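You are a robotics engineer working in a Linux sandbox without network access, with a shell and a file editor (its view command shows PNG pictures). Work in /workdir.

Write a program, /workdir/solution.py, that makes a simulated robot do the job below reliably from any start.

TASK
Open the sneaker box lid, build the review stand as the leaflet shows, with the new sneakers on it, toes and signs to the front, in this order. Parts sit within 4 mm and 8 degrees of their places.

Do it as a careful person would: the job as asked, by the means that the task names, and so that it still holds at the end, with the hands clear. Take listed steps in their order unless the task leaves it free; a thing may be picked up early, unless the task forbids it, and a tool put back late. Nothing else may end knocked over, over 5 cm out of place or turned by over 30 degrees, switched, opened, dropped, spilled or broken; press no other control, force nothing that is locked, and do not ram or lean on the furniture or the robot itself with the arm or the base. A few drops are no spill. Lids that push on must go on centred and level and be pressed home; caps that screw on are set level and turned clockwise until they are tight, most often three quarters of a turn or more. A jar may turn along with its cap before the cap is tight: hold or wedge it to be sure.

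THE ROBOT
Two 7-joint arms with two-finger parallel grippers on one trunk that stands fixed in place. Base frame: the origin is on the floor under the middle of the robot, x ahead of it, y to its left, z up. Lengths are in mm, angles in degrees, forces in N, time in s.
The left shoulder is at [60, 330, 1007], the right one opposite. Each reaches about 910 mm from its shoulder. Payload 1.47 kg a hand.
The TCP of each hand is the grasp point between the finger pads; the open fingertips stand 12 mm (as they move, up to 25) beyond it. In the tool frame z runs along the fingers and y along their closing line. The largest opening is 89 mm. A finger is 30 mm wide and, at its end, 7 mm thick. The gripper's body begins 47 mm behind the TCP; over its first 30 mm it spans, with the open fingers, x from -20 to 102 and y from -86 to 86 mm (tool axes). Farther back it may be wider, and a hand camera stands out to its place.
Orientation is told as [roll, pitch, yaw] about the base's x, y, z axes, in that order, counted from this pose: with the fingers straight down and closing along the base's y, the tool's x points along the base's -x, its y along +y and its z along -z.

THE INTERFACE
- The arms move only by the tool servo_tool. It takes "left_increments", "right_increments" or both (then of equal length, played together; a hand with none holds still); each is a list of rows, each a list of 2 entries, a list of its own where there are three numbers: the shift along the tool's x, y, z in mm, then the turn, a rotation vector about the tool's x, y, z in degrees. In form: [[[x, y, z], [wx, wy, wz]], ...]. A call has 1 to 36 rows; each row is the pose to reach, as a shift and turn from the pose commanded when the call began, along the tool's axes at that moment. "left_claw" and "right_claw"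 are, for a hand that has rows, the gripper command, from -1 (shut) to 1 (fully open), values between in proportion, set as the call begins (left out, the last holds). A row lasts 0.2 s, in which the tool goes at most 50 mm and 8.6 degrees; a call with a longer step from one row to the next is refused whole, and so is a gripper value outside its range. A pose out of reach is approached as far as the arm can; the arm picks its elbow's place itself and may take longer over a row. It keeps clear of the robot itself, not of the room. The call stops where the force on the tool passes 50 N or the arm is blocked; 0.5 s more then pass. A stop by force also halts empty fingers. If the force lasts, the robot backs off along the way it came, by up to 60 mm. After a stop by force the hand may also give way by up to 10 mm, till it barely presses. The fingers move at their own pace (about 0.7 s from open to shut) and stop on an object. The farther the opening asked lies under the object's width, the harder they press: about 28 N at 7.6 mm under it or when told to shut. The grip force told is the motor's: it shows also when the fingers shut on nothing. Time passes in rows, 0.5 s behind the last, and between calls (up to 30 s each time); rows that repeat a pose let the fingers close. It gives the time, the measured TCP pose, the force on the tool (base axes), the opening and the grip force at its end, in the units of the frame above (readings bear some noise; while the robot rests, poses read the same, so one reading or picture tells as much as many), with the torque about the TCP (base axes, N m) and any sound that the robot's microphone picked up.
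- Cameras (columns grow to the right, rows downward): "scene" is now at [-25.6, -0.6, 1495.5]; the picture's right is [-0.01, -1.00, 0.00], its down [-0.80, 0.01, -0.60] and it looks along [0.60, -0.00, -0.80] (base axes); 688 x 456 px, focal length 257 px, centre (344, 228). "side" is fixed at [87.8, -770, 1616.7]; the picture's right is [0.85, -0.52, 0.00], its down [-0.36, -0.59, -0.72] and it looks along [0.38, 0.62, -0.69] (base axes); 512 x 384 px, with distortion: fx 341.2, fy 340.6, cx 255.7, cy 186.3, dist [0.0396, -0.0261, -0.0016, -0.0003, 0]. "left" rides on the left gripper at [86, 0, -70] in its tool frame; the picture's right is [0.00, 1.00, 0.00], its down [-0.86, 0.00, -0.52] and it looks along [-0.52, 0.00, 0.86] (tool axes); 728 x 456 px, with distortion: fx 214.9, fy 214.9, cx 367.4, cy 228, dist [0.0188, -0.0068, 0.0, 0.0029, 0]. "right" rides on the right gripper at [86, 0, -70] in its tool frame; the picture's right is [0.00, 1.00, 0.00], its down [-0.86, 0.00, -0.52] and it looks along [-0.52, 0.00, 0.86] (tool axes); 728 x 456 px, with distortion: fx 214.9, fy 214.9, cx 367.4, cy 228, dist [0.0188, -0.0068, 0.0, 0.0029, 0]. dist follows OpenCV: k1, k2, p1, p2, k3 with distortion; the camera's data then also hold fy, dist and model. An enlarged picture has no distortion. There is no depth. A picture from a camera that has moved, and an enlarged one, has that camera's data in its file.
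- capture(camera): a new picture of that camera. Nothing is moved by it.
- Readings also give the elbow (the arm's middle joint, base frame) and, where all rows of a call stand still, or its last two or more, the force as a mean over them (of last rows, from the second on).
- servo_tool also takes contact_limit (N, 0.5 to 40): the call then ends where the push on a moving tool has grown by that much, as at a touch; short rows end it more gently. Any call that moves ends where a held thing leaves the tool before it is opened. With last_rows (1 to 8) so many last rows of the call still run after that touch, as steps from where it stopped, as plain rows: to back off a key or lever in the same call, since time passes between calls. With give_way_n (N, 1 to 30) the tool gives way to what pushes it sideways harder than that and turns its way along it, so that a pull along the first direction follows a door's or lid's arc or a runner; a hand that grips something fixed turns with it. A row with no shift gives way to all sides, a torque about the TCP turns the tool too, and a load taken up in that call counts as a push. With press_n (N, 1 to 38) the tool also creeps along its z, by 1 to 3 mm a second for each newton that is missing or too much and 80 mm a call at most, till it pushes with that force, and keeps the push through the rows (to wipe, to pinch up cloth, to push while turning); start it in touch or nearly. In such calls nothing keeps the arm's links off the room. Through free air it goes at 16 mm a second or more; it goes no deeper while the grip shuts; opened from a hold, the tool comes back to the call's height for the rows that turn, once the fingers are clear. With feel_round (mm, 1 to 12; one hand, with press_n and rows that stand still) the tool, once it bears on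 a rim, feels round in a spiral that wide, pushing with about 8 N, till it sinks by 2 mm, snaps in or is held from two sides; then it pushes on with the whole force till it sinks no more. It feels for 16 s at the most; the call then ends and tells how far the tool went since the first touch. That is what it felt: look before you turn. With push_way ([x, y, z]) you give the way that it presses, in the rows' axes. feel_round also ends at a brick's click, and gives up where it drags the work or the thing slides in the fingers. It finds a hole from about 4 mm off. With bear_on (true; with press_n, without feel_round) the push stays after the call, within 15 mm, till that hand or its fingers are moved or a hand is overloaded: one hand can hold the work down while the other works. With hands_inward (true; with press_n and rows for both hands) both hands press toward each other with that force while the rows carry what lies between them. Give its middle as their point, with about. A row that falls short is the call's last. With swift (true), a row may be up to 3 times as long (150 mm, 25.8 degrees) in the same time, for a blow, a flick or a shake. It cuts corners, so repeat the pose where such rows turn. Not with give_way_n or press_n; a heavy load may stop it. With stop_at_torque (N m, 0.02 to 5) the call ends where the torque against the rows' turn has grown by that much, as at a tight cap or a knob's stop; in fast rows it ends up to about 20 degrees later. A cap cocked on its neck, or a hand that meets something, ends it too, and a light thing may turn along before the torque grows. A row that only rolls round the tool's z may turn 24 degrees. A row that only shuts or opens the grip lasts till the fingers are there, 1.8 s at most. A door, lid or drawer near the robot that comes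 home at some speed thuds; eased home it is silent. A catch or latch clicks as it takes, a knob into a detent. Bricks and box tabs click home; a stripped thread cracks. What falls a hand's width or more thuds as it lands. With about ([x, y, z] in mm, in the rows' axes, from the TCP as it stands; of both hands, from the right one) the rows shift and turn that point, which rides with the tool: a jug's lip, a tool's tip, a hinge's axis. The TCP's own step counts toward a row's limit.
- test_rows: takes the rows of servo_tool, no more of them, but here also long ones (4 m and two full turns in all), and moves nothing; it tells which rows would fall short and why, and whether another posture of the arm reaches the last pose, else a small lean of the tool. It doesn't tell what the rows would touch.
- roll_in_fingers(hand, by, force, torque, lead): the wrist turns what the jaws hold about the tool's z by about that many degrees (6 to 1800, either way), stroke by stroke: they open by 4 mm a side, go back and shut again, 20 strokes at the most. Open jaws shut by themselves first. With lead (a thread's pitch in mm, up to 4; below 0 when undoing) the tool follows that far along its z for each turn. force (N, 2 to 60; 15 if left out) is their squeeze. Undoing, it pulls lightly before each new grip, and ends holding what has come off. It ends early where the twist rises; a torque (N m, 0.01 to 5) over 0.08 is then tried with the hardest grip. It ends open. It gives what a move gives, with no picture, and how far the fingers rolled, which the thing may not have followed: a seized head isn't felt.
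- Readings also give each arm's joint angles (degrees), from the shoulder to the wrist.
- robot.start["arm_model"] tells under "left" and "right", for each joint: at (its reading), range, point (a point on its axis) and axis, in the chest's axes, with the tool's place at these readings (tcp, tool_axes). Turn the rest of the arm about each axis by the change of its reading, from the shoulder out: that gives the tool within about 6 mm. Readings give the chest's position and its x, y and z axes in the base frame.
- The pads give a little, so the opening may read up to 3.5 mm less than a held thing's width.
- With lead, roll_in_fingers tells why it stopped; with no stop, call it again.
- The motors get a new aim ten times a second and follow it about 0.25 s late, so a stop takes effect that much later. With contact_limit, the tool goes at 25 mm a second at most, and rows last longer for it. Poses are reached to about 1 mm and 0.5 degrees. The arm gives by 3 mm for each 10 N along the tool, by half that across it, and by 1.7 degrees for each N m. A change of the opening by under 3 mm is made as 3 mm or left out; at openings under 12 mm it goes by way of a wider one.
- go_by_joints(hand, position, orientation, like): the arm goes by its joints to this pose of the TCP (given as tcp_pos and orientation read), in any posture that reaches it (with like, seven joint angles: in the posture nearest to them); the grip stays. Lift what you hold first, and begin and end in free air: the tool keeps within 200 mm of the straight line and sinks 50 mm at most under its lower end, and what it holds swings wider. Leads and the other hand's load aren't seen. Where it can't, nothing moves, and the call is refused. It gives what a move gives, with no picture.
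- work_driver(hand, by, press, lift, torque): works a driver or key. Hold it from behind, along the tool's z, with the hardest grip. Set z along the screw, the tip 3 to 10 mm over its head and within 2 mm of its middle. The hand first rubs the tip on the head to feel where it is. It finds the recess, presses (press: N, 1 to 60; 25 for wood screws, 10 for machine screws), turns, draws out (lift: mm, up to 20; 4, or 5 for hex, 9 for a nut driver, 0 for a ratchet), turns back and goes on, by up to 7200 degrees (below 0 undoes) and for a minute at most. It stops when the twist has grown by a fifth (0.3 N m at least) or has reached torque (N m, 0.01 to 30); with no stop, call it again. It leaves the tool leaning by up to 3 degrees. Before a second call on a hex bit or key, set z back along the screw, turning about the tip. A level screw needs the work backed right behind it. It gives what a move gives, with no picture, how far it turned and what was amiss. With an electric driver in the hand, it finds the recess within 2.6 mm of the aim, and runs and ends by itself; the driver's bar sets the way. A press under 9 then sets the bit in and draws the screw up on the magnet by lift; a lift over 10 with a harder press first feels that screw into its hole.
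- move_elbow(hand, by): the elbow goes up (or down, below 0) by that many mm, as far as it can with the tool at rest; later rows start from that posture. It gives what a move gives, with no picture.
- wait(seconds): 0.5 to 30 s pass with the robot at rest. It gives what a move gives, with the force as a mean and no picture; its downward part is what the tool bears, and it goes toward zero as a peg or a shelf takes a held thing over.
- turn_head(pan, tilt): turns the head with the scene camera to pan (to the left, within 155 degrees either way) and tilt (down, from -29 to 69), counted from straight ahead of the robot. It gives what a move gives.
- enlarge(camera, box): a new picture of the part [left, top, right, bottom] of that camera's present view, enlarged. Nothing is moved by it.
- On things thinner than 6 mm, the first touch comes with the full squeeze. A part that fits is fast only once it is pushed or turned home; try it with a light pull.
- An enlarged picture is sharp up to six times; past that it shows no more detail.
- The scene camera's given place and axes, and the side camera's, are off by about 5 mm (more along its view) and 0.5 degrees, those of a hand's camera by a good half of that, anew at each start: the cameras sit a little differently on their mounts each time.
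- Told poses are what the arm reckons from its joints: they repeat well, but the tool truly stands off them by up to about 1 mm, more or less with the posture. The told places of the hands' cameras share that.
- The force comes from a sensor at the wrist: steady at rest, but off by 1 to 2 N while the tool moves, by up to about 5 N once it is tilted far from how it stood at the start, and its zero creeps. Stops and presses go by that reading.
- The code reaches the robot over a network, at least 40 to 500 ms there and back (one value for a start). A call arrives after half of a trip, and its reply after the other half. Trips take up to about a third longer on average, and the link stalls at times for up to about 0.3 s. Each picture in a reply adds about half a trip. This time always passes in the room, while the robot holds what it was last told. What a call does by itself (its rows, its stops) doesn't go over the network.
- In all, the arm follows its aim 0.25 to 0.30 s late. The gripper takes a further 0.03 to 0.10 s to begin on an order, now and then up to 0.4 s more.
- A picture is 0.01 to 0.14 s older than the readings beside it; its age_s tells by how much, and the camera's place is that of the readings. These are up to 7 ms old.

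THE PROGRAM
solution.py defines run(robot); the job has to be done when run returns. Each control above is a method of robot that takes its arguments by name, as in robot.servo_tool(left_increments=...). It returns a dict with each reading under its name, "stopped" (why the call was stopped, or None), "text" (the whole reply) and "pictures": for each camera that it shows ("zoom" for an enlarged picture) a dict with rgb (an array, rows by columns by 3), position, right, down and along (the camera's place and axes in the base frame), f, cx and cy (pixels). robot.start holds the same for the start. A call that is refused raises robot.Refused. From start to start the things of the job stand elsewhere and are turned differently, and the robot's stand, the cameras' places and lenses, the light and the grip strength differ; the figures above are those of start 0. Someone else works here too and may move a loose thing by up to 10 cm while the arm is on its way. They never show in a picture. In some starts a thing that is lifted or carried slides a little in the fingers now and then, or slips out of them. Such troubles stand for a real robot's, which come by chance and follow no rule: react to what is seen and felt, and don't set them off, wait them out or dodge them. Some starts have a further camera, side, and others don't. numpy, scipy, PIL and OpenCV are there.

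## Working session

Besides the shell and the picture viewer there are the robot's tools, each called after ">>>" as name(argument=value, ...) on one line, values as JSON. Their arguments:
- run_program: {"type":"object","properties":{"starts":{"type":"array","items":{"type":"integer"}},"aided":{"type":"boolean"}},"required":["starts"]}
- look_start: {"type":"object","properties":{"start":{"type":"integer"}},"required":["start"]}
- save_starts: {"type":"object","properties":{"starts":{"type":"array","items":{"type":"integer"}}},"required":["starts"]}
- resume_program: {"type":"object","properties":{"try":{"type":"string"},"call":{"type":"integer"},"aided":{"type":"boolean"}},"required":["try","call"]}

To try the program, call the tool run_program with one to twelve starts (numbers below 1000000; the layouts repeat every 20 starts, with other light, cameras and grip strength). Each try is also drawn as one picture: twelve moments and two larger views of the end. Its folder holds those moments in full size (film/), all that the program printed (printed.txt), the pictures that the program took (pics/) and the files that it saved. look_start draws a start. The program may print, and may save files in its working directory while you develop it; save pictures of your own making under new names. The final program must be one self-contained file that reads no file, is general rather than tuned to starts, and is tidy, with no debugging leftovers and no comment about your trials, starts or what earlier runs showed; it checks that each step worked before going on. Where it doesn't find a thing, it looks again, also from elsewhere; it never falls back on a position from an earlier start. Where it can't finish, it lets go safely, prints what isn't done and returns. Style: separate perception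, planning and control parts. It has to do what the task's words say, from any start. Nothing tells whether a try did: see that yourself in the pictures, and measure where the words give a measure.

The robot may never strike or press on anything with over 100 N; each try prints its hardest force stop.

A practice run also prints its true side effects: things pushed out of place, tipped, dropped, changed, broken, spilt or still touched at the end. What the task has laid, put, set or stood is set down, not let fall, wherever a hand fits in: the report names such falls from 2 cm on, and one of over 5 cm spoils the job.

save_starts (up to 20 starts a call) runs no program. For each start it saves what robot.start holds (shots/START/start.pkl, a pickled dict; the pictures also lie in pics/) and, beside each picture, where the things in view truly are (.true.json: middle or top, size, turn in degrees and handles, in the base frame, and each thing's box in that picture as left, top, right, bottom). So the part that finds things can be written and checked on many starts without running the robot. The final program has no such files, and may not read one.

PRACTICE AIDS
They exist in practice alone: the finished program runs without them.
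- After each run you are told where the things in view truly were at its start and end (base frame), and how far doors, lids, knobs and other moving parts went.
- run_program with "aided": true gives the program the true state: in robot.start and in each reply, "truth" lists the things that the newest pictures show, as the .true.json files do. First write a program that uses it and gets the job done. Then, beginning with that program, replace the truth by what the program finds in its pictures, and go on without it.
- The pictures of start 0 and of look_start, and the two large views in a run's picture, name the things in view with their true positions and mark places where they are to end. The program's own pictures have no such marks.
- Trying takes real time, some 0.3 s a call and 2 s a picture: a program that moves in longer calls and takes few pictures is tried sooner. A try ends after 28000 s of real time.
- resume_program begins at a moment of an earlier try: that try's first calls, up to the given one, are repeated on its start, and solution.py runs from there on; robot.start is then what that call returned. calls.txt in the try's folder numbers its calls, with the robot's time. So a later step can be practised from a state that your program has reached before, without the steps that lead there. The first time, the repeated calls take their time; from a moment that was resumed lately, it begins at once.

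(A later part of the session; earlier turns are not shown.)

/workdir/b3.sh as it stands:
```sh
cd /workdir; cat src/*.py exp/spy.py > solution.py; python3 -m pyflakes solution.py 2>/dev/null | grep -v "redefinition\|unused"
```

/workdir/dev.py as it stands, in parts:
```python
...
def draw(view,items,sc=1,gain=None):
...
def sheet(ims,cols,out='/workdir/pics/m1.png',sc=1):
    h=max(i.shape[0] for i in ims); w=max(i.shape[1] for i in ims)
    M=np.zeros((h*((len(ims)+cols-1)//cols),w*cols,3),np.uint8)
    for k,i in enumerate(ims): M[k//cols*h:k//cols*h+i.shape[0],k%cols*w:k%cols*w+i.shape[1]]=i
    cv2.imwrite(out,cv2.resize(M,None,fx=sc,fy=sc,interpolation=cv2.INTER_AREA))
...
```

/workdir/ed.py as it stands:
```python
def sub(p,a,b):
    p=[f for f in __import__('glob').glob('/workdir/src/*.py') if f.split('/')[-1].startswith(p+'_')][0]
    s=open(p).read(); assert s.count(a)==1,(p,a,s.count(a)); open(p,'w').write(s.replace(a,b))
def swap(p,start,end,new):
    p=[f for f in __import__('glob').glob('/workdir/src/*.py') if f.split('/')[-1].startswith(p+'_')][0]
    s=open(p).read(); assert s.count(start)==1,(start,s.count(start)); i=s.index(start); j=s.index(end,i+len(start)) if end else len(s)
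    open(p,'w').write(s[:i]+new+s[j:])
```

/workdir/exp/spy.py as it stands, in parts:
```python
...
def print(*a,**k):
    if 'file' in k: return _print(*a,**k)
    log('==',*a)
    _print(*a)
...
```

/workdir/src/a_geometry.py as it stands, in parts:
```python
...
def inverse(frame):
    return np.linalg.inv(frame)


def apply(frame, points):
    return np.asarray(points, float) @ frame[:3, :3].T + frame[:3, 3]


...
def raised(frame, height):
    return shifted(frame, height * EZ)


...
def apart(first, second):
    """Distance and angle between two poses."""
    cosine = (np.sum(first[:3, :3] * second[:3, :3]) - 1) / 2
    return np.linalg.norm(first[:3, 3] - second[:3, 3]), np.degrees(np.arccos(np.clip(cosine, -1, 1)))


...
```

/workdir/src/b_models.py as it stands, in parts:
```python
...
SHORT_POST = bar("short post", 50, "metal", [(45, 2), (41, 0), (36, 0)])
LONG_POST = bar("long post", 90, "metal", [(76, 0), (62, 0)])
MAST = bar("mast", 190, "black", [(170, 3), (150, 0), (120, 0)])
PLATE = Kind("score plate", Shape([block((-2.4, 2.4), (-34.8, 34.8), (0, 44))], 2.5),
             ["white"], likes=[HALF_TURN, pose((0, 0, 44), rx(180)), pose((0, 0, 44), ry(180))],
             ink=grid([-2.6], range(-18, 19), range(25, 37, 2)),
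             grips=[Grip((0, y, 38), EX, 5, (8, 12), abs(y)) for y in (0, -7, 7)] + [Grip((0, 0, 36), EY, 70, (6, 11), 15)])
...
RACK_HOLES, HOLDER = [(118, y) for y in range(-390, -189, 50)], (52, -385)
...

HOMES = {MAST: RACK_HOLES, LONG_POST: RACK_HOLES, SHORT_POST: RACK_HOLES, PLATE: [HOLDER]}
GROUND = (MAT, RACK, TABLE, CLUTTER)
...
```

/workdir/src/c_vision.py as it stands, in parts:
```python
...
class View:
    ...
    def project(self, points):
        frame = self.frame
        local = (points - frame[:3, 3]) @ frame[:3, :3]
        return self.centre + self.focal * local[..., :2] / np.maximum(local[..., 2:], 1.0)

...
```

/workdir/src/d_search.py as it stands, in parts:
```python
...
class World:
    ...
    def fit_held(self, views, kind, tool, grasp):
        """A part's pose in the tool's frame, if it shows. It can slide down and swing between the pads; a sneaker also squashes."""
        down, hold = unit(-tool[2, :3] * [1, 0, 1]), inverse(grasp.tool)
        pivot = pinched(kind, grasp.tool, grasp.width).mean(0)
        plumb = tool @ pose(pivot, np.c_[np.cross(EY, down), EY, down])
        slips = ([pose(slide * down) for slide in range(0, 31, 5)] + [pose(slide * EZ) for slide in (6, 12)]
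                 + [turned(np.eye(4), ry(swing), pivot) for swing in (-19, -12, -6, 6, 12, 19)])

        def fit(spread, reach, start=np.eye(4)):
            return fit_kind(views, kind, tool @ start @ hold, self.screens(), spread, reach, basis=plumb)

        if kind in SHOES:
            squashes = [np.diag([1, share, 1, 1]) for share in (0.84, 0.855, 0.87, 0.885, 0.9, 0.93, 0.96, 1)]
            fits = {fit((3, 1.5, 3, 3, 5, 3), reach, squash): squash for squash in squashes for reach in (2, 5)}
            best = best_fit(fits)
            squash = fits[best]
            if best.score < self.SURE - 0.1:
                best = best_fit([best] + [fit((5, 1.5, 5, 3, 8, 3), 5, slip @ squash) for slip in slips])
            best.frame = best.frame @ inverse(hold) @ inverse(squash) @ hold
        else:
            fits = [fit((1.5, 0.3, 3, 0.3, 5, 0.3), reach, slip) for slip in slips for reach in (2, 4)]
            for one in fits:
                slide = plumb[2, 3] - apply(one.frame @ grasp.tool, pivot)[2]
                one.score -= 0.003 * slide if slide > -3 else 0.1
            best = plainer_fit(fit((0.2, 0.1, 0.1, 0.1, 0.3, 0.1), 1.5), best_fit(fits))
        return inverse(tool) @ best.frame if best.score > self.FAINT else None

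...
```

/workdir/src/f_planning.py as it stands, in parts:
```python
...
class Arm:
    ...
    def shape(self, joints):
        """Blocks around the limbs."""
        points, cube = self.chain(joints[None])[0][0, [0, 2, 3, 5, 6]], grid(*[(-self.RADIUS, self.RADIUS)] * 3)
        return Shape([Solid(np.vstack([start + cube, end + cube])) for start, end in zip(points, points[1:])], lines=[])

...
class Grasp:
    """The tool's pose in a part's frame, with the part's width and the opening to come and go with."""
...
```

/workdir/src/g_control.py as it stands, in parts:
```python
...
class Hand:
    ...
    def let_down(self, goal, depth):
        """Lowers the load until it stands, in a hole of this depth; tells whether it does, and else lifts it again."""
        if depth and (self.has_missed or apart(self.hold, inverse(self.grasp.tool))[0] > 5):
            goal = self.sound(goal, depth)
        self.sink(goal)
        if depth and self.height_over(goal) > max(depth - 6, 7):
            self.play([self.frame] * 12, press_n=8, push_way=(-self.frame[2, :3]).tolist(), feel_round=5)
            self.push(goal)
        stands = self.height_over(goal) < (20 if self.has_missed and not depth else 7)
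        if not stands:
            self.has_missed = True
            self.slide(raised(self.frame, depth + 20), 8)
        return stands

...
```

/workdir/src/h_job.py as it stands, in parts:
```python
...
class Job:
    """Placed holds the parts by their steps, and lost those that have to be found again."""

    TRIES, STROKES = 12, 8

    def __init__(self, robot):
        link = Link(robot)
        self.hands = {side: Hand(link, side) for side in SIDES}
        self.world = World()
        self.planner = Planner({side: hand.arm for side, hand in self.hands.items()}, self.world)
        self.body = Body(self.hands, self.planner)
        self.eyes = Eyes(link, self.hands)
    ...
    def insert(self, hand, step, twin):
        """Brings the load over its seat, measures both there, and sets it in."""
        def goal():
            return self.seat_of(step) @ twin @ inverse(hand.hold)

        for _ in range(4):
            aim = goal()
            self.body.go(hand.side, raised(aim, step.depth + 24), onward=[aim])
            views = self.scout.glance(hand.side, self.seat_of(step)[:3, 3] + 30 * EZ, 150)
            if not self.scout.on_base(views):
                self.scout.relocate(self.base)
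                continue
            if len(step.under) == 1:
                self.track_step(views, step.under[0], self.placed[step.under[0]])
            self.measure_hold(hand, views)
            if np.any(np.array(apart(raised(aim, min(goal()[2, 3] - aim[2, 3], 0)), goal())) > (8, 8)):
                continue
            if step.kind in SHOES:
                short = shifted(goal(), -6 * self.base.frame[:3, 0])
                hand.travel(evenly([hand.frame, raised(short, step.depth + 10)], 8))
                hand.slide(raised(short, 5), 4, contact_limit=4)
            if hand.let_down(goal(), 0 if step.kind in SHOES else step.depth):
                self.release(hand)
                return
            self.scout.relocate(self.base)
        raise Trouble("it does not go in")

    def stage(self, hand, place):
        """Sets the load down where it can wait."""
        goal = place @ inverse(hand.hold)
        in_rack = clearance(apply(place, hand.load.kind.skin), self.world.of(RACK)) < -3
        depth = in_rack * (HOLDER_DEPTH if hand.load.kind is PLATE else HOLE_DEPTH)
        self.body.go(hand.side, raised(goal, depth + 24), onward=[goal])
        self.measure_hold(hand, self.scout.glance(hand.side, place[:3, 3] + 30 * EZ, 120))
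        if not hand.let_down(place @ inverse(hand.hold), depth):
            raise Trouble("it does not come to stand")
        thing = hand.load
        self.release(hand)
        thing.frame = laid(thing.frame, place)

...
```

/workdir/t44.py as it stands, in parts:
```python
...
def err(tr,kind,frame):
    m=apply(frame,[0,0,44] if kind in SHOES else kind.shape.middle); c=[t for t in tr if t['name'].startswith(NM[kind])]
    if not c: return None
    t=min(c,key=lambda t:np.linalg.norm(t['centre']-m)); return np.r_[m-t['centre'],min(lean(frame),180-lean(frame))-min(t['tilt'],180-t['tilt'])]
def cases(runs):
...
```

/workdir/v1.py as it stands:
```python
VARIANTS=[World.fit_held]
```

```bash
cd /workdir && cat > t45.py <<'EOF'
from t44 import *
import dev
want={'025_start21':[386,225],'024_start10':[194,198,451],'024_start14':[143],'024_start1':[232,375,236]}
ims=[]
for name,W,vs,kind,F,nom,tr,e in cases(want):
    r,n=name.split()[:2]
    if int(n) not in want[r]: continue
    rec=[]; _f=dev.fit_kind
    def fk(*a,**k):
        f=_f(*a,**k); rec.append((f.score,f)); return f
    dev.fit_kind=fk; W.fit_held(vs,kind,F,Grasp(inverse(nom),W.gap)); dev.fit_kind=_f
    print(name,'nom',e,'plain %.2f'%rec[-1][0])
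    seen=[]
    for s,f in sorted(rec[:-1],key=lambda p:-p[0]):
        x=err(tr,kind,f.frame)
        if not any(np.abs(x-y).max()<2 for y in seen) and len(seen)<4: seen.append(x); print('     %.2f'%s,x,[len(t.points) for t in f.traces])
    if int(n) in (386,198,143,375):
        best=max(rec[:-1],key=lambda p:p[0])[1]
        for v in vs:
            im=draw(v,[(kind.shape,F@nom),(kind.shape,best.frame)]); c=v.project(apply(F@nom,kind.shape.middle)).astype(int); x0=int(np.clip(c[0]-170,0,im.shape[1]-340)); ims.append(im[:,x0:x0+340])
sheet(ims,4)
EOF
python3 t45.py
```

```text
025_start21 225 mast nom [-0.8 -0.   0.9  0.4] plain 0.57
     0.68 [-1.5  0.1 -1.   0.3] [33, 101]
     0.67 [-1.4  0.1 -3.8  0.3] [35, 104]
     0.66 [ -1.9  -0.  -23.8   0.3] [44, 112]
     0.58 [-2.4  0.3  1.6  3.6] [30, 98]
025_start21 386 mast nom [ 0.1  0.6 13.4  0.1] plain 0.60
     0.67 [-0.4  0.2 -0.4  0.5] [29, 74]
     0.64 [2.6 0.3 7.9 0.4] [26, 65]
     0.63 [ 1.4  0.4 13.3  1.4] [31, 62]
     0.59 [ 1.1  0.2 -3.4  0.8] [31, 74]
024_start10 194 long post nom [ 0.2  3.8 26.8 -3.6] plain 0.35
     0.76 [ 0.1  0.7  2.3 -2.7] [80, 70]
     0.68 [ 0.2  1.2  6.2 -3.2] [82, 71]
     0.64 [ 0.1  2.   9.7 -1.8] [82, 71]
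     0.55 [-0.4  1.4 25.3 -3.6] [75, 58]
024_start10 198 long post nom [ 0.3  5.2 27.4  2.1] plain 0.40
     0.58 [ 0.5  4.  -0.8  2.6] [83, 91]
     0.55 [0.4 2.4 4.4 0.9] [94, 92]
     0.54 [0.5 3.2 6.7 2.1] [93, 91]
     0.53 [ 0.5  3.9 10.   2.8] [93, 89]
024_start10 451 mast nom [ 0.1  0.5 -0.3  0.2] plain 0.55
     0.85 [ 1.1  0.4 -5.5  0.4] [32, 96]
     0.69 [1.1 0.4 0.1 0.4] [32, 95]
     0.69 [ 1.1  0.6 -8.4  0.2] [36, 105]
     0.67 [  1.1   0.6 -15.9   0.3] [42, 108]
024_start14 143 mast nom [ 1.6  0.1 -0.5  0.3] plain 0.39
     0.70 [ 0.6 -0.5  6.5  1. ] [32, 95]
     0.56 [  0.1  -0.5 -30.    1. ] [46, 111]
     0.52 [  0.1  -0.5 -19.    1.8] [39, 106]
     0.51 [ 0.3 -0.5 -1.1  0.8] [36, 102]
024_start1 232 long post nom [  1.5   0.3  -5.2 -13.8] plain 0.28
     0.45 [  3.   -0.6  -7.8 -14. ] [58, 83]
     0.42 [  4.   -0.4  -6.2 -19.4] [72, 85]
     0.41 [-2.9 -0.3 -6.7  4.4] [74, 86]
     0.40 [-3.2  0.7  6.7  3. ] [76, 101]
024_start1 236 long post nom [-0.8  1.5 -1.7  1. ] plain 0.29
     0.46 [ 3.   0.7 -3.3  6. ] [70, 69]
     0.42 [ 7.7 -0.8 -9.8  3.2] [74, 82]
     0.39 [ 2.4  0.5 -1.4 11. ] [68, 59]
     0.37 [-0.  -0.3 -0.1 -0.3] [48, 64]
024_start1 375 long post nom [ 3.   1.8  5.  18.4] plain 0.27
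     0.46 [  2.3   1.8   1.6 -18.6] [63, 57]
     0.45 [ 3.  -0.1  0.3 -0.6] [63, 57]
     0.44 [ 3.3 -0.1  0.8  2.1] [63, 57]
     0.42 [-4.3  1.7  1.8  6.6] [63, 58]
```

View /workdir/pics/m1.png

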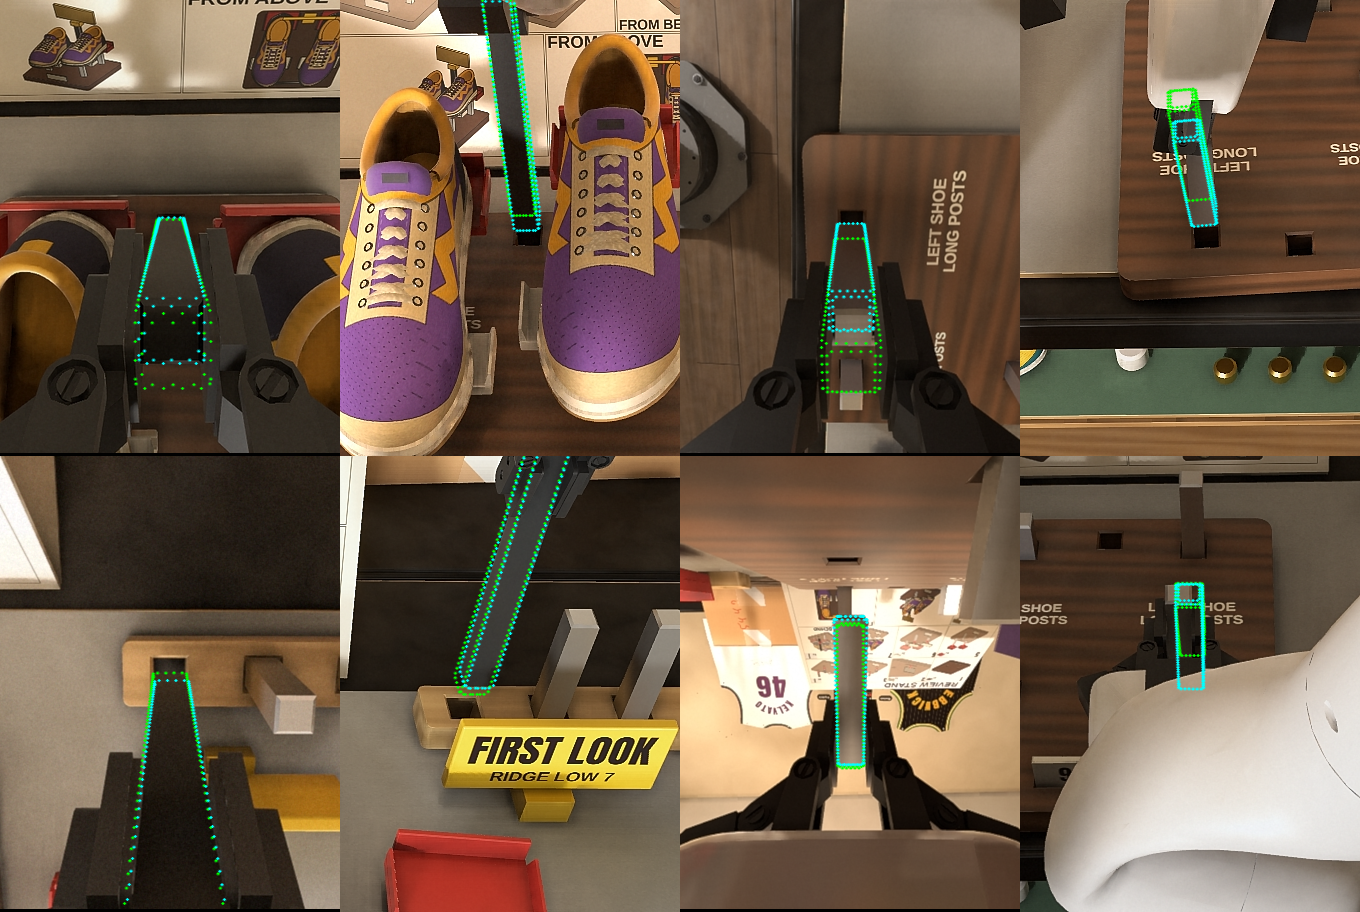

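```bash
cd /workdir && cat > e1.py <<'EOF'
from ed import *
sub('d','one.score -= 0.003 * slide if slide > -3 else 0.1','one.score -= 0.001 * slide if slide > -3 else 0.1')
sub('b','''HOMES = {MAST''','''BARS = (SHORT_POST, LONG_POST, MAST)
HOMES = {MAST''')
sub('b','''HOMES = {MAST: RACK_HOLES, LONG_POST: RACK_HOLES, SHORT_POST: RACK_HOLES, PLATE: [HOLDER]}''','''HOMES = {PLATE: [HOLDER]} | dict.fromkeys(BARS, RACK_HOLES)''')
sub('g','''        if depth and (self.has_missed or apart(self.hold, inverse(self.grasp.tool))[0] > 5):
''','''        has_slid = apart(self.hold, inverse(self.grasp.tool))[0] > 5
        if depth and (self.has_missed or has_slid or self.load.kind in BARS):
''')
sub('h','''    TRIES, STROKES = 12, 8''','''    TRIES, STROKES, HOVER = 12, 8, 34''')
sub('h','''raised(aim, step.depth + 24), onward''','''raised(aim, step.depth + self.HOVER), onward''')
sub('h','''raised(goal, depth + 24), onward''','''raised(goal, depth + self.HOVER), onward''')
EOF
python3 e1.py; grep -n "+ 24" src/h_job.py; sh b3.sh
```

```text
(no output)
```

>>> run_program(starts=[41,53,54,46], aided=true)

```text
start 41: the program ran to its end; ended at 842 s after 476 calls; force stops 0; side effects: none; picture: runs/027_start41/film.png
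truly, at the start (base frame, mm): sneaker box lid middle [645.0, 371.0, 831.0], turned to -0.0 degrees (shut 0.0, open 165.0); stand base middle [645.0, 90.0, 728.0], turned -90.0 degrees; short stand post middle [889.0, -129.0, 735.0], turned -81.0 degrees; short stand post middle [520.0, -319.0, 741.0], turned -66.0 degrees; heel rest middle [631.0, -135.0, 735.0], turned -90.0 degrees; toe rest middle [540.0, -140.0, 732.0], turned -90.0 degrees; long stand post middle [763.0, -190.0, 761.0], turned -90.0 degrees; long stand post middle [763.0, -240.0, 761.0], turned -90.0 degrees; heel rest middle [842.0, -326.0, 729.0], turned 104.0 degrees; toe rest middle [604.0, -435.0, 726.0], turned -180.0 degrees; sign mast middle [763.0, -340.0, 811.0], turned -90.0 degrees; title sign middle [701.0, -175.0, 749.0], turned -90.0 degrees; score plate middle [697.0, -335.0, 738.0], turned -90.0 degrees
truly, at the end (base frame, mm): sneaker box lid middle [647.0, 612.0, 872.0], turned to 165.0 degrees (shut 0.0, open 165.0); stand base middle [604.0, 90.0, 728.0], turned -90.0 degrees; short stand post middle [571.0, 152.0, 747.0], turned 0.0 degrees; short stand post middle [703.0, 152.0, 747.0], turned -90.0 degrees; heel rest middle [706.0, 152.0, 776.0], turned -90.0 degrees; toe rest middle [571.0, 152.0, 773.0], turned -90.0 degrees; right trail sneaker middle [603.0, 151.0, 826.0], turned -180.0 degrees; long stand post middle [702.0, 28.0, 767.0], turned -90.0 degrees; long stand post middle [570.0, 28.0, 767.0], turned -90.0 degrees; heel rest middle [706.0, 28.0, 816.0], turned -90.0 degrees; toe rest middle [570.0, 29.0, 813.0], turned 90.0 degrees; left trail sneaker middle [602.0, 27.0, 866.0], turned -180.0 degrees; sign mast middle [712.0, 90.0, 817.0],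 turned -90.0 degrees; title sign middle [712.0, 90.0, 930.0], turned -90.0 degrees; score plate middle [496.0, 91.0, 744.0], turned -90.0 degrees; sneaker box middle [645.0, 387.0, 775.0], turned -91.0 degrees
truly, parts that move: sneaker box lid turns from 0 (shut) to 165 (open) degrees: -0 at the start, -0 to 165 on the way, 165 at the end; front short carton flap turns from 0 (shut) to 160 (open) degrees: -0 at the start, -0 to -0 on the way, -0 at the end; right long carton flap turns from 0 (shut) to 160 (open) degrees: 0 at the start, 0 to 0 on the way, 0 at the end
done: the box is open and the stand is built
clock 842.0 calls 476 looks 115 cpu 105

start 53: the program ran to its end; ended at 719 s after 409 calls; force stops 0; side effects: none; picture: runs/027_start53/film.png
truly, at the start (base frame, mm): sneaker box lid middle [645.0, 321.0, 831.0], turned to -0.0 degrees (shut 0.0, open 165.0); stand base middle [645.0, 40.0, 728.0], turned -90.0 degrees; short stand post middle [836.0, -194.0, 735.0], turned -25.0 degrees; short stand post middle [770.0, -449.0, 741.0], turned -166.0 degrees; heel rest middle [630.0, -185.0, 735.0], turned -90.0 degrees; toe rest middle [517.0, -196.0, 732.0], turned 124.0 degrees; long stand post middle [763.0, -240.0, 761.0], turned -90.0 degrees; long stand post middle [763.0, -290.0, 761.0], turned -90.0 degrees; heel rest middle [843.0, -299.0, 729.0], turned -150.0 degrees; toe rest middle [621.0, -423.0, 732.0], turned 74.0 degrees; sign mast middle [763.0, -390.0, 811.0], turned -90.0 degrees; title sign middle [701.0, -225.0, 749.0], turned -90.0 degrees; score plate middle [697.0, -385.0, 738.0], turned -90.0 degrees
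truly, at the end (base frame, mm): sneaker box lid middle [648.0, 563.0, 872.0], turned to 165.0 degrees (shut 0.0, open 165.0); stand base middle [603.0, 40.0, 728.0], turned -90.0 degrees; short stand post middle [570.0, 102.0, 747.0], turned 90.0 degrees; short stand post middle [702.0, 102.0, 747.0], turned -180.0 degrees; heel rest middle [705.0, 102.0, 776.0], turned -90.0 degrees; toe rest middle [570.0, -21.0, 813.0], turned 90.0 degrees; right trail sneaker middle [602.0, 102.0, 826.0], turned -179.0 degrees; long stand post middle [570.0, -22.0, 767.0], turned -90.0 degrees; long stand post middle [701.0, -22.0, 767.0], turned -90.0 degrees; heel rest middle [705.0, -21.0, 816.0], turned -89.0 degrees; toe rest middle [570.0, 102.0, 773.0], turned -90.0 degrees; left trail sneaker middle [604.0, -22.0, 866.0], turned -179.0 degrees; sign mast middle [711.0, 40.0, 817.0], turned -90.0 degrees; title sign middle [711.0, 40.0, 930.0], turned -90.0 degrees; score plate middle [495.0, 41.0, 744.0], turned -90.0 degrees; sneaker box middle [645.0, 338.0, 775.0], turned -91.0 degrees
truly, parts that move: sneaker box lid turns from 0 (shut) to 165 (open) degrees: -0 at the start, -0 to 165 on the way, 165 at the end; left long carton flap turns from 0 (shut) to 160 (open) degrees: 0 at the start, 0 to 0 on the way, 0 at the end
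done: the box is open and the stand is built
clock 719.1 calls 409 looks 96 cpu 98

start 54: the program ran to its end; ended at 940 s after 475 calls; force stops 0; side effects: none; picture: runs/027_start54/film.png
truly, at the start (base frame, mm): sneaker box lid middle [645.0, 171.0, 831.0], turned to -0.0 degrees (shut 0.0, open 165.0); stand base middle [645.0, -110.0, 728.0], turned -90.0 degrees; short stand post middle [828.0, -385.0, 735.0], turned 100.0 degrees; short stand post middle [827.0, -515.0, 718.0], turned 15.0 degrees; heel rest middle [616.0, -309.0, 735.0], turned -95.0 degrees; toe rest middle [540.0, -340.0, 732.0], turned -90.0 degrees; long stand post middle [763.0, -390.0, 761.0], turned -90.0 degrees; long stand post middle [763.0, -440.0, 761.0], turned -90.0 degrees; heel rest middle [824.0, -569.0, 729.0], turned -84.0 degrees; toe rest middle [626.0, -574.0, 732.0], turned 8.0 degrees; sign mast middle [763.0, -540.0, 811.0], turned -90.0 degrees; title sign middle [701.0, -375.0, 749.0], turned -90.0 degrees; score plate middle [697.0, -535.0, 738.0], turned -90.0 degrees
truly, at the end (base frame, mm): sneaker box lid middle [647.0, 412.0, 872.0], turned to 165.0 degrees (shut 0.0, open 165.0); stand base middle [607.0, -115.0, 728.0], turned -90.0 degrees; short stand post middle [705.0, -53.0, 747.0], turned 180.0 degrees; short stand post middle [573.0, -53.0, 747.0], turned -91.0 degrees; heel rest middle [708.0, -177.0, 816.0], turned -90.0 degrees; toe rest middle [573.0, -177.0, 813.0], turned -90.0 degrees; right trail sneaker middle [606.0, -52.0, 826.0], turned 180.0 degrees; long stand post middle [572.0, -177.0, 767.0], turned -90.0 degrees; long stand post middle [704.0, -177.0, 767.0], turned -90.0 degrees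; heel rest middle [709.0, -53.0, 776.0], turned -91.0 degrees; toe rest middle [573.0, -53.0, 773.0], turned -91.0 degrees; left trail sneaker middle [607.0, -179.0, 866.0], turned -178.0 degrees; sign mast middle [715.0, -115.0, 817.0], turned 0.0 degrees; title sign middle [715.0, -115.0, 930.0], turned -90.0 degrees; score plate middle [499.0, -115.0, 744.0], turned -90.0 degrees
truly, parts that move: sneaker box lid turns from 0 (shut) to 165 (open) degrees: -0 at the start, -0 to 165 on the way, 165 at the end; left long carton flap turns from 0 (shut) to 160 (open) degrees: 0 at the start, 0 to 0 on the way, 0 at the end; right long carton flap turns from 0 (shut) to 160 (open) degrees: 0 at the start, 0 to 0 on the way, 0 at the end
trying to place the left sneaker: it is not seen to sit right
done: the box is open and the stand is built
clock 940.2 calls 475 looks 113 cpu 124

start 46: the program ran to its end; ended at 774 s after 396 calls; force stops 0; side effects: none; picture: runs/027_start46/film.png
truly, at the start (base frame, mm): sneaker box lid middle [545.0, 371.0, 831.0], turned to -0.0 degrees (shut 0.0, open 165.0); stand base middle [545.0, 90.0, 728.0], turned -90.0 degrees; short stand post middle [777.0, -121.0, 735.0], turned -164.0 degrees; short stand post middle [748.0, -444.0, 735.0], turned -130.0 degrees; heel rest middle [531.0, -135.0, 735.0], turned -90.0 degrees; toe rest middle [464.0, -103.0, 732.0], turned -92.0 degrees; long stand post middle [663.0, -190.0, 761.0], turned -90.0 degrees; long stand post middle [663.0, -240.0, 761.0], turned -90.0 degrees; heel rest middle [542.0, -297.0, 735.0], turned -77.0 degrees; toe rest middle [432.0, -383.0, 732.0], turned 126.0 degrees; sign mast middle [663.0, -340.0, 811.0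], turned -90.0 degrees; title sign middle [604.0, -161.0, 749.0], turned 92.0 degrees; score plate middle [597.0, -335.0, 738.0], turned -90.0 degrees
truly, at the end (base frame, mm): sneaker box lid middle [547.0, 613.0, 872.0], turned to 165.0 degrees (shut 0.0, open 165.0); stand base middle [545.0, 90.0, 728.0], turned -90.0 degrees; short stand post middle [511.0, 152.0, 747.0], turned -90.0 degrees; short stand post middle [643.0, 152.0, 747.0], turned -180.0 degrees; heel rest middle [647.0, 152.0, 776.0], turned -90.0 degrees; toe rest middle [512.0, 152.0, 773.0], turned -90.0 degrees; right trail sneaker middle [545.0, 153.0, 826.0], turned 180.0 degrees; long stand post middle [643.0, 28.0, 767.0], turned -90.0 degrees; long stand post middle [511.0, 28.0, 767.0], turned -90.0 degrees; heel rest middle [647.0, 28.0, 816.0], turned -90.0 degrees; toe rest middle [511.0, 28.0, 813.0], turned 90.0 degrees; left trail sneaker middle [544.0, 27.0, 866.0], turned -180.0 degrees; sign mast middle [653.0, 90.0, 817.0], turned -90.0 degrees; title sign middle [653.0, 90.0, 930.0], turned -90.0 degrees; score plate middle [437.0, 91.0, 744.0], turned -90.0 degrees; sneaker box middle [545.0, 388.0, 775.0], turned -91.0 degrees
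truly, parts that move: sneaker box lid turns from 0 (shut) to 165 (open) degrees: -0 at the start, -0 to 165 on the way, 165 at the end; right long carton flap turns from 0 (shut) to 160 (open) degrees: 0 at the start, 0 to 0 on the way, 0 at the end
trying to place the score plate: the heel rest is not seen where it was
done: the box is open and the stand is built
clock 774.2 calls 396 looks 99 cpu 114
```

```bash
cd /workdir; ls runs/027_start54; grep -h "SOUND" runs/027_*/log.txt | awk '{printf "%s ",$4}'; echo; grep -h "feel\|MISSED" runs/027_*/log.txt | cut -c1-110; grep -n -B14 -A12 "not seen to sit" runs/027_start54/log.txt | cut -c1-200; grep -n -B3 -A12 "not seen where" runs/027_start46/log.txt | cut -c1-170
```

```text
calls.txt
film
film.png
log.txt
looks.pkl
pics
printed.txt
solution.py
-0.7 0.4 0.8 -0.4 0.5 0.5 0.1 0.7 -0.1 0.1 1.0 0.5 -0.1 -0.2 0.2 -0.2 0.2 -0.1 -0.7 -0.8 -0.6 1.3 0.3 0.9 0.7 
  194 #86     down feel [ 0.1  0.7 -1.1] [-0.3 -0.6  0.6]
  335 #148     down feel [-1.3 -0.1  0.1] [-0.3  0.4  0.9]
  216 #84     down feel [-1.2 -2.5 -5.3] [0.3 0.2 0.8]
  679 #326     down feel [-1.8 -0.2 -0.1] [-0.5  0.   1.8]
226-  769 #380   seated right sneaker [375, 379, 380] True 0.69/0.69 n1195 [-0.4  0.4  0. ] [0.2 0.2 0.2] ERR[0.6 0.1 0. ] yaw0 tilt 0.3/0 
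227-  769 #380 == placed right sneaker
228-  769 #380 MOVE ('left sneaker', 'left', 37, 'direct', 'tilt 40>40 w8 at [644.9 136.5 764. ] margin 2.5')
229-  777 #384   track left sneaker [384] True 0.62 n152 [0.3 0.2] ERR[1.3 0.5 0. ] yaw1 tilt 0.0/0
230-  782 #387   pinch 8.3 [-0.5 -0.1 -0.3] [ 34.  44. -25. 106. -33.  -6.  47.]
231-  792 #394   track base [393] False 0.45 n11 [0. 0.] ERR[ 1.1  0.8 -0. ] yaw0 tilt 0.0/0
232-  792 #394   hold [393, 394] 0.67 n204 [ 2.1 -2.5  0.6] [-0.   0.  -1.7] was ERR[-1.2  2.5 -0.1] yaw-2 tilt 0.4/2 now ERR[1.6 2.3 1.4] yaw-1 tilt 1.5/2
233-  801 #398     servo_tool stopped in row 6 (left hand): the force on the tool changed by as much as was asked; the commanded pose now li  
234-  801 #398     down  [ 0.2 -0.2  0.3] [0.4 0.2 1.2]
235-  801 #398   let_down [ 0.2 -0.2  0.3] 8.0
236-  814 #408   track base [404, 407] True 0.77 n268 [1.  0.1] ERR[ 0.1  0.9 -0. ] yaw-0 tilt 0.0/0
237-  814 #408   seated left sneaker [404, 407, 408] True 0.67/0.67 n1185 [ 1.6 -1.9  0. ] [-0.2 -0.   1.9] ERR[0.4 1.1 0. ] yaw-0 tilt 0.2/0 
238-  820 #412   track base [407, 411] True 0.73 n261 [0.3 0. ] ERR[-0.1  1.2 -0. ] yaw-0 tilt 0.0/0
239-  820 #412   seated left sneaker [407, 411, 412] True 0.67/0.67 n1161 [ 1.7 -2.2  0. ] [-0.1 -0.   1.9] ERR[0.4 1.1 0. ] yaw-0 tilt 0.1/0 
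240:  820 #412 == trying to place the left sneaker: it is not seen to sit right
241-  820 #412 == placed left sneaker
242-  820 #412 MOVE ('mast', 'right', 18, 'direct', 'tilt 15>15 w16 at [ 762.7 -338.9  811. ] margin 2.5')
243-  830 #417   track mast [417] True 0.70 n77 [0.9 0.4] ERR[ 0.   0.4 -0. ] yaw0 tilt 0.0/0
244-  836 #420   pinch 16.0 [ 0.4 -0.3  0.3] [-15.  42.  19.  80. -17.  46.   8.]
245-  839 #421    detour 24
246-  848 #425   track base [424] True 0.73 n91 [1.2 0.2] ERR[-1.3  1.  -0. ] yaw-0 tilt 0.0/0
247-  848 #425   hold [424, 425] 0.58 n136 [-0.1  0.  -0. ] [-0.  -0.4 -0. ] was ERR[-0.7  1.9  0.3] yaw-0 tilt 0.1/0 now ERR[-0.7  1.4  0.3] yaw-0 tilt 0.3/0
248-  856 #427     servo_tool stopped in row 16 (right hand): the force on the tool changed by as much as was asked; the commanded pose now   
249-  856 #427     down  [10.1  0.4 18.7] [-0.2 -0.1  1.5]
250-  857 #428   SOUND 0.7
251-  863 #431     servo_tool stopped in row 15 (right hand): the force on the tool changed by as much as was asked; the commanded pose now   
252-  863 #431     down  [-0.2  0.9  0.9] [-0.2 -0.3  0.9]
54-  160 #69   add left sneaker [543.7 336.9 719. ] -1 ERR[-0.3 -0.1  0. ] yaw0 tilt 0.0/0
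55-  160 #69 MOVE ('heel rest', 'right', 6, 'stage [ 496.2 -519.8  710. ]', 'tilt 0>0 w80 at [ 543.6 -296.9  735.5] margin 2.5')
56-  175 #75   track heel rest [75] False 0.09 n212 [0. 0.] ERR[ 86.6 -50.9   0.5] yaw-5 tilt 0.0/0
57:  175 #75 == trying to place the score plate: the heel rest is not seen where it was
58-  175 #75 TASK find_lost
59-  185 #82   fits heel rest [78, 81, 82] [0.76, 0.45, 0.44, 0.39, 0.36] [ 454.9 -246.7  716. ]
60-  185 #82   add heel rest [ 454.9 -246.7  716. ] 17 ERR[1.  0.3 0.5] yaw-1 tilt 0.0/0
61-  185 #82 MOVE ('score plate', 'right', 19, 'direct', 'tilt 15>15 w5 at [ 597.5 -335.2  738. ] margin 2.5')
62-  207 #86   track score plate [86] True 0.83 n102 [1.7 0.4] ERR[1.6 1.1 0. ] yaw-0 tilt 0.0/0
63-  212 #89   pinch 4.7 [ 0.4 -0.1  0.8] [ -6.  31.  13. 110. -31.  46. -62.]
64-  222 #96   track base [95] True 0.80 n313 [1.3 0. ] ERR[0.8 0.9 0. ] yaw-0 tilt 0.0/0
65-  222 #96   hold [95, 96] 0.81 n152 [-1.7  0.4  1. ] [-0.1  0.7  0.2] was ERR[0.1 1.8 0.9] yaw-0 tilt 0.4/1 now ERR[0.4 0.3 0.2] yaw-0 tilt 1.0/1
66-  229 #98     servo_tool stopped in row 17 (right hand): the force on the tool changed by as much as was asked; the commanded pose now   
67-  229 #98     down  [ 0.1 -0.3 15.3] [ 0.2  0.  -0.2]
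68-  232 #99     servo_tool stopped in row 8 (right hand): the force on the tool changed by as much as was asked; the commanded pose now l  
69-  232 #99     down  [ 0.3 -0.3 -0.1] [0.1 0.1 0.7]
```

View /workdir/runs/027_start54/film.png

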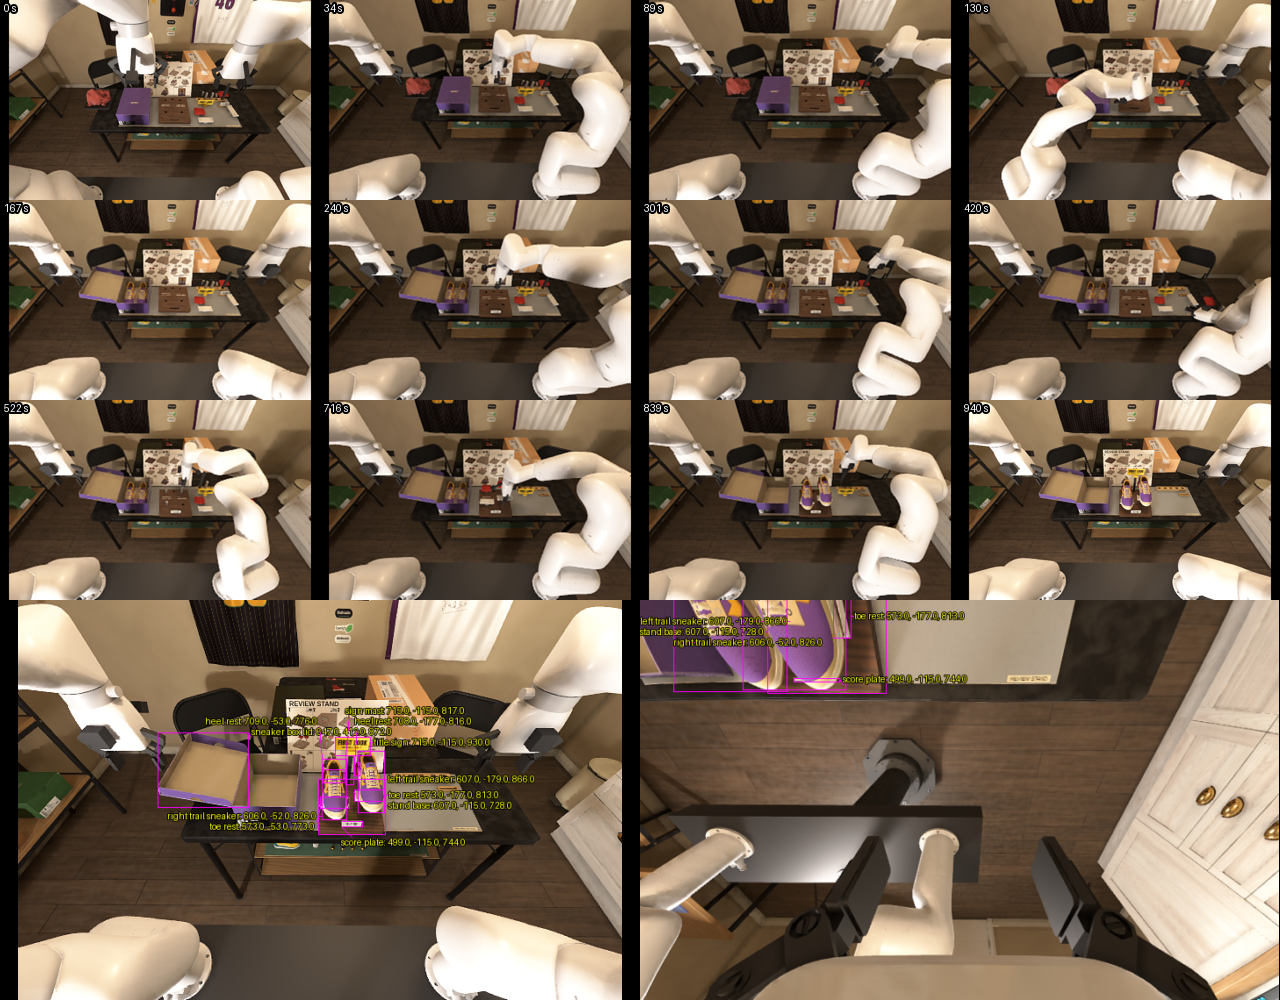

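```bash
cd /workdir; cat runs/027_start54/printed.txt | head; tail -3 runs/027_start54/calls.txt | cut -c1-200
```

```text
trying to place the left sneaker: it is not seen to sit right
done: the box is open and the stand is built
clock 940.2 calls 475 looks 113 cpu 124
473 934.3 s test_rows
474 939.0 s servo_tool
475 940.2 s servo_tool
```

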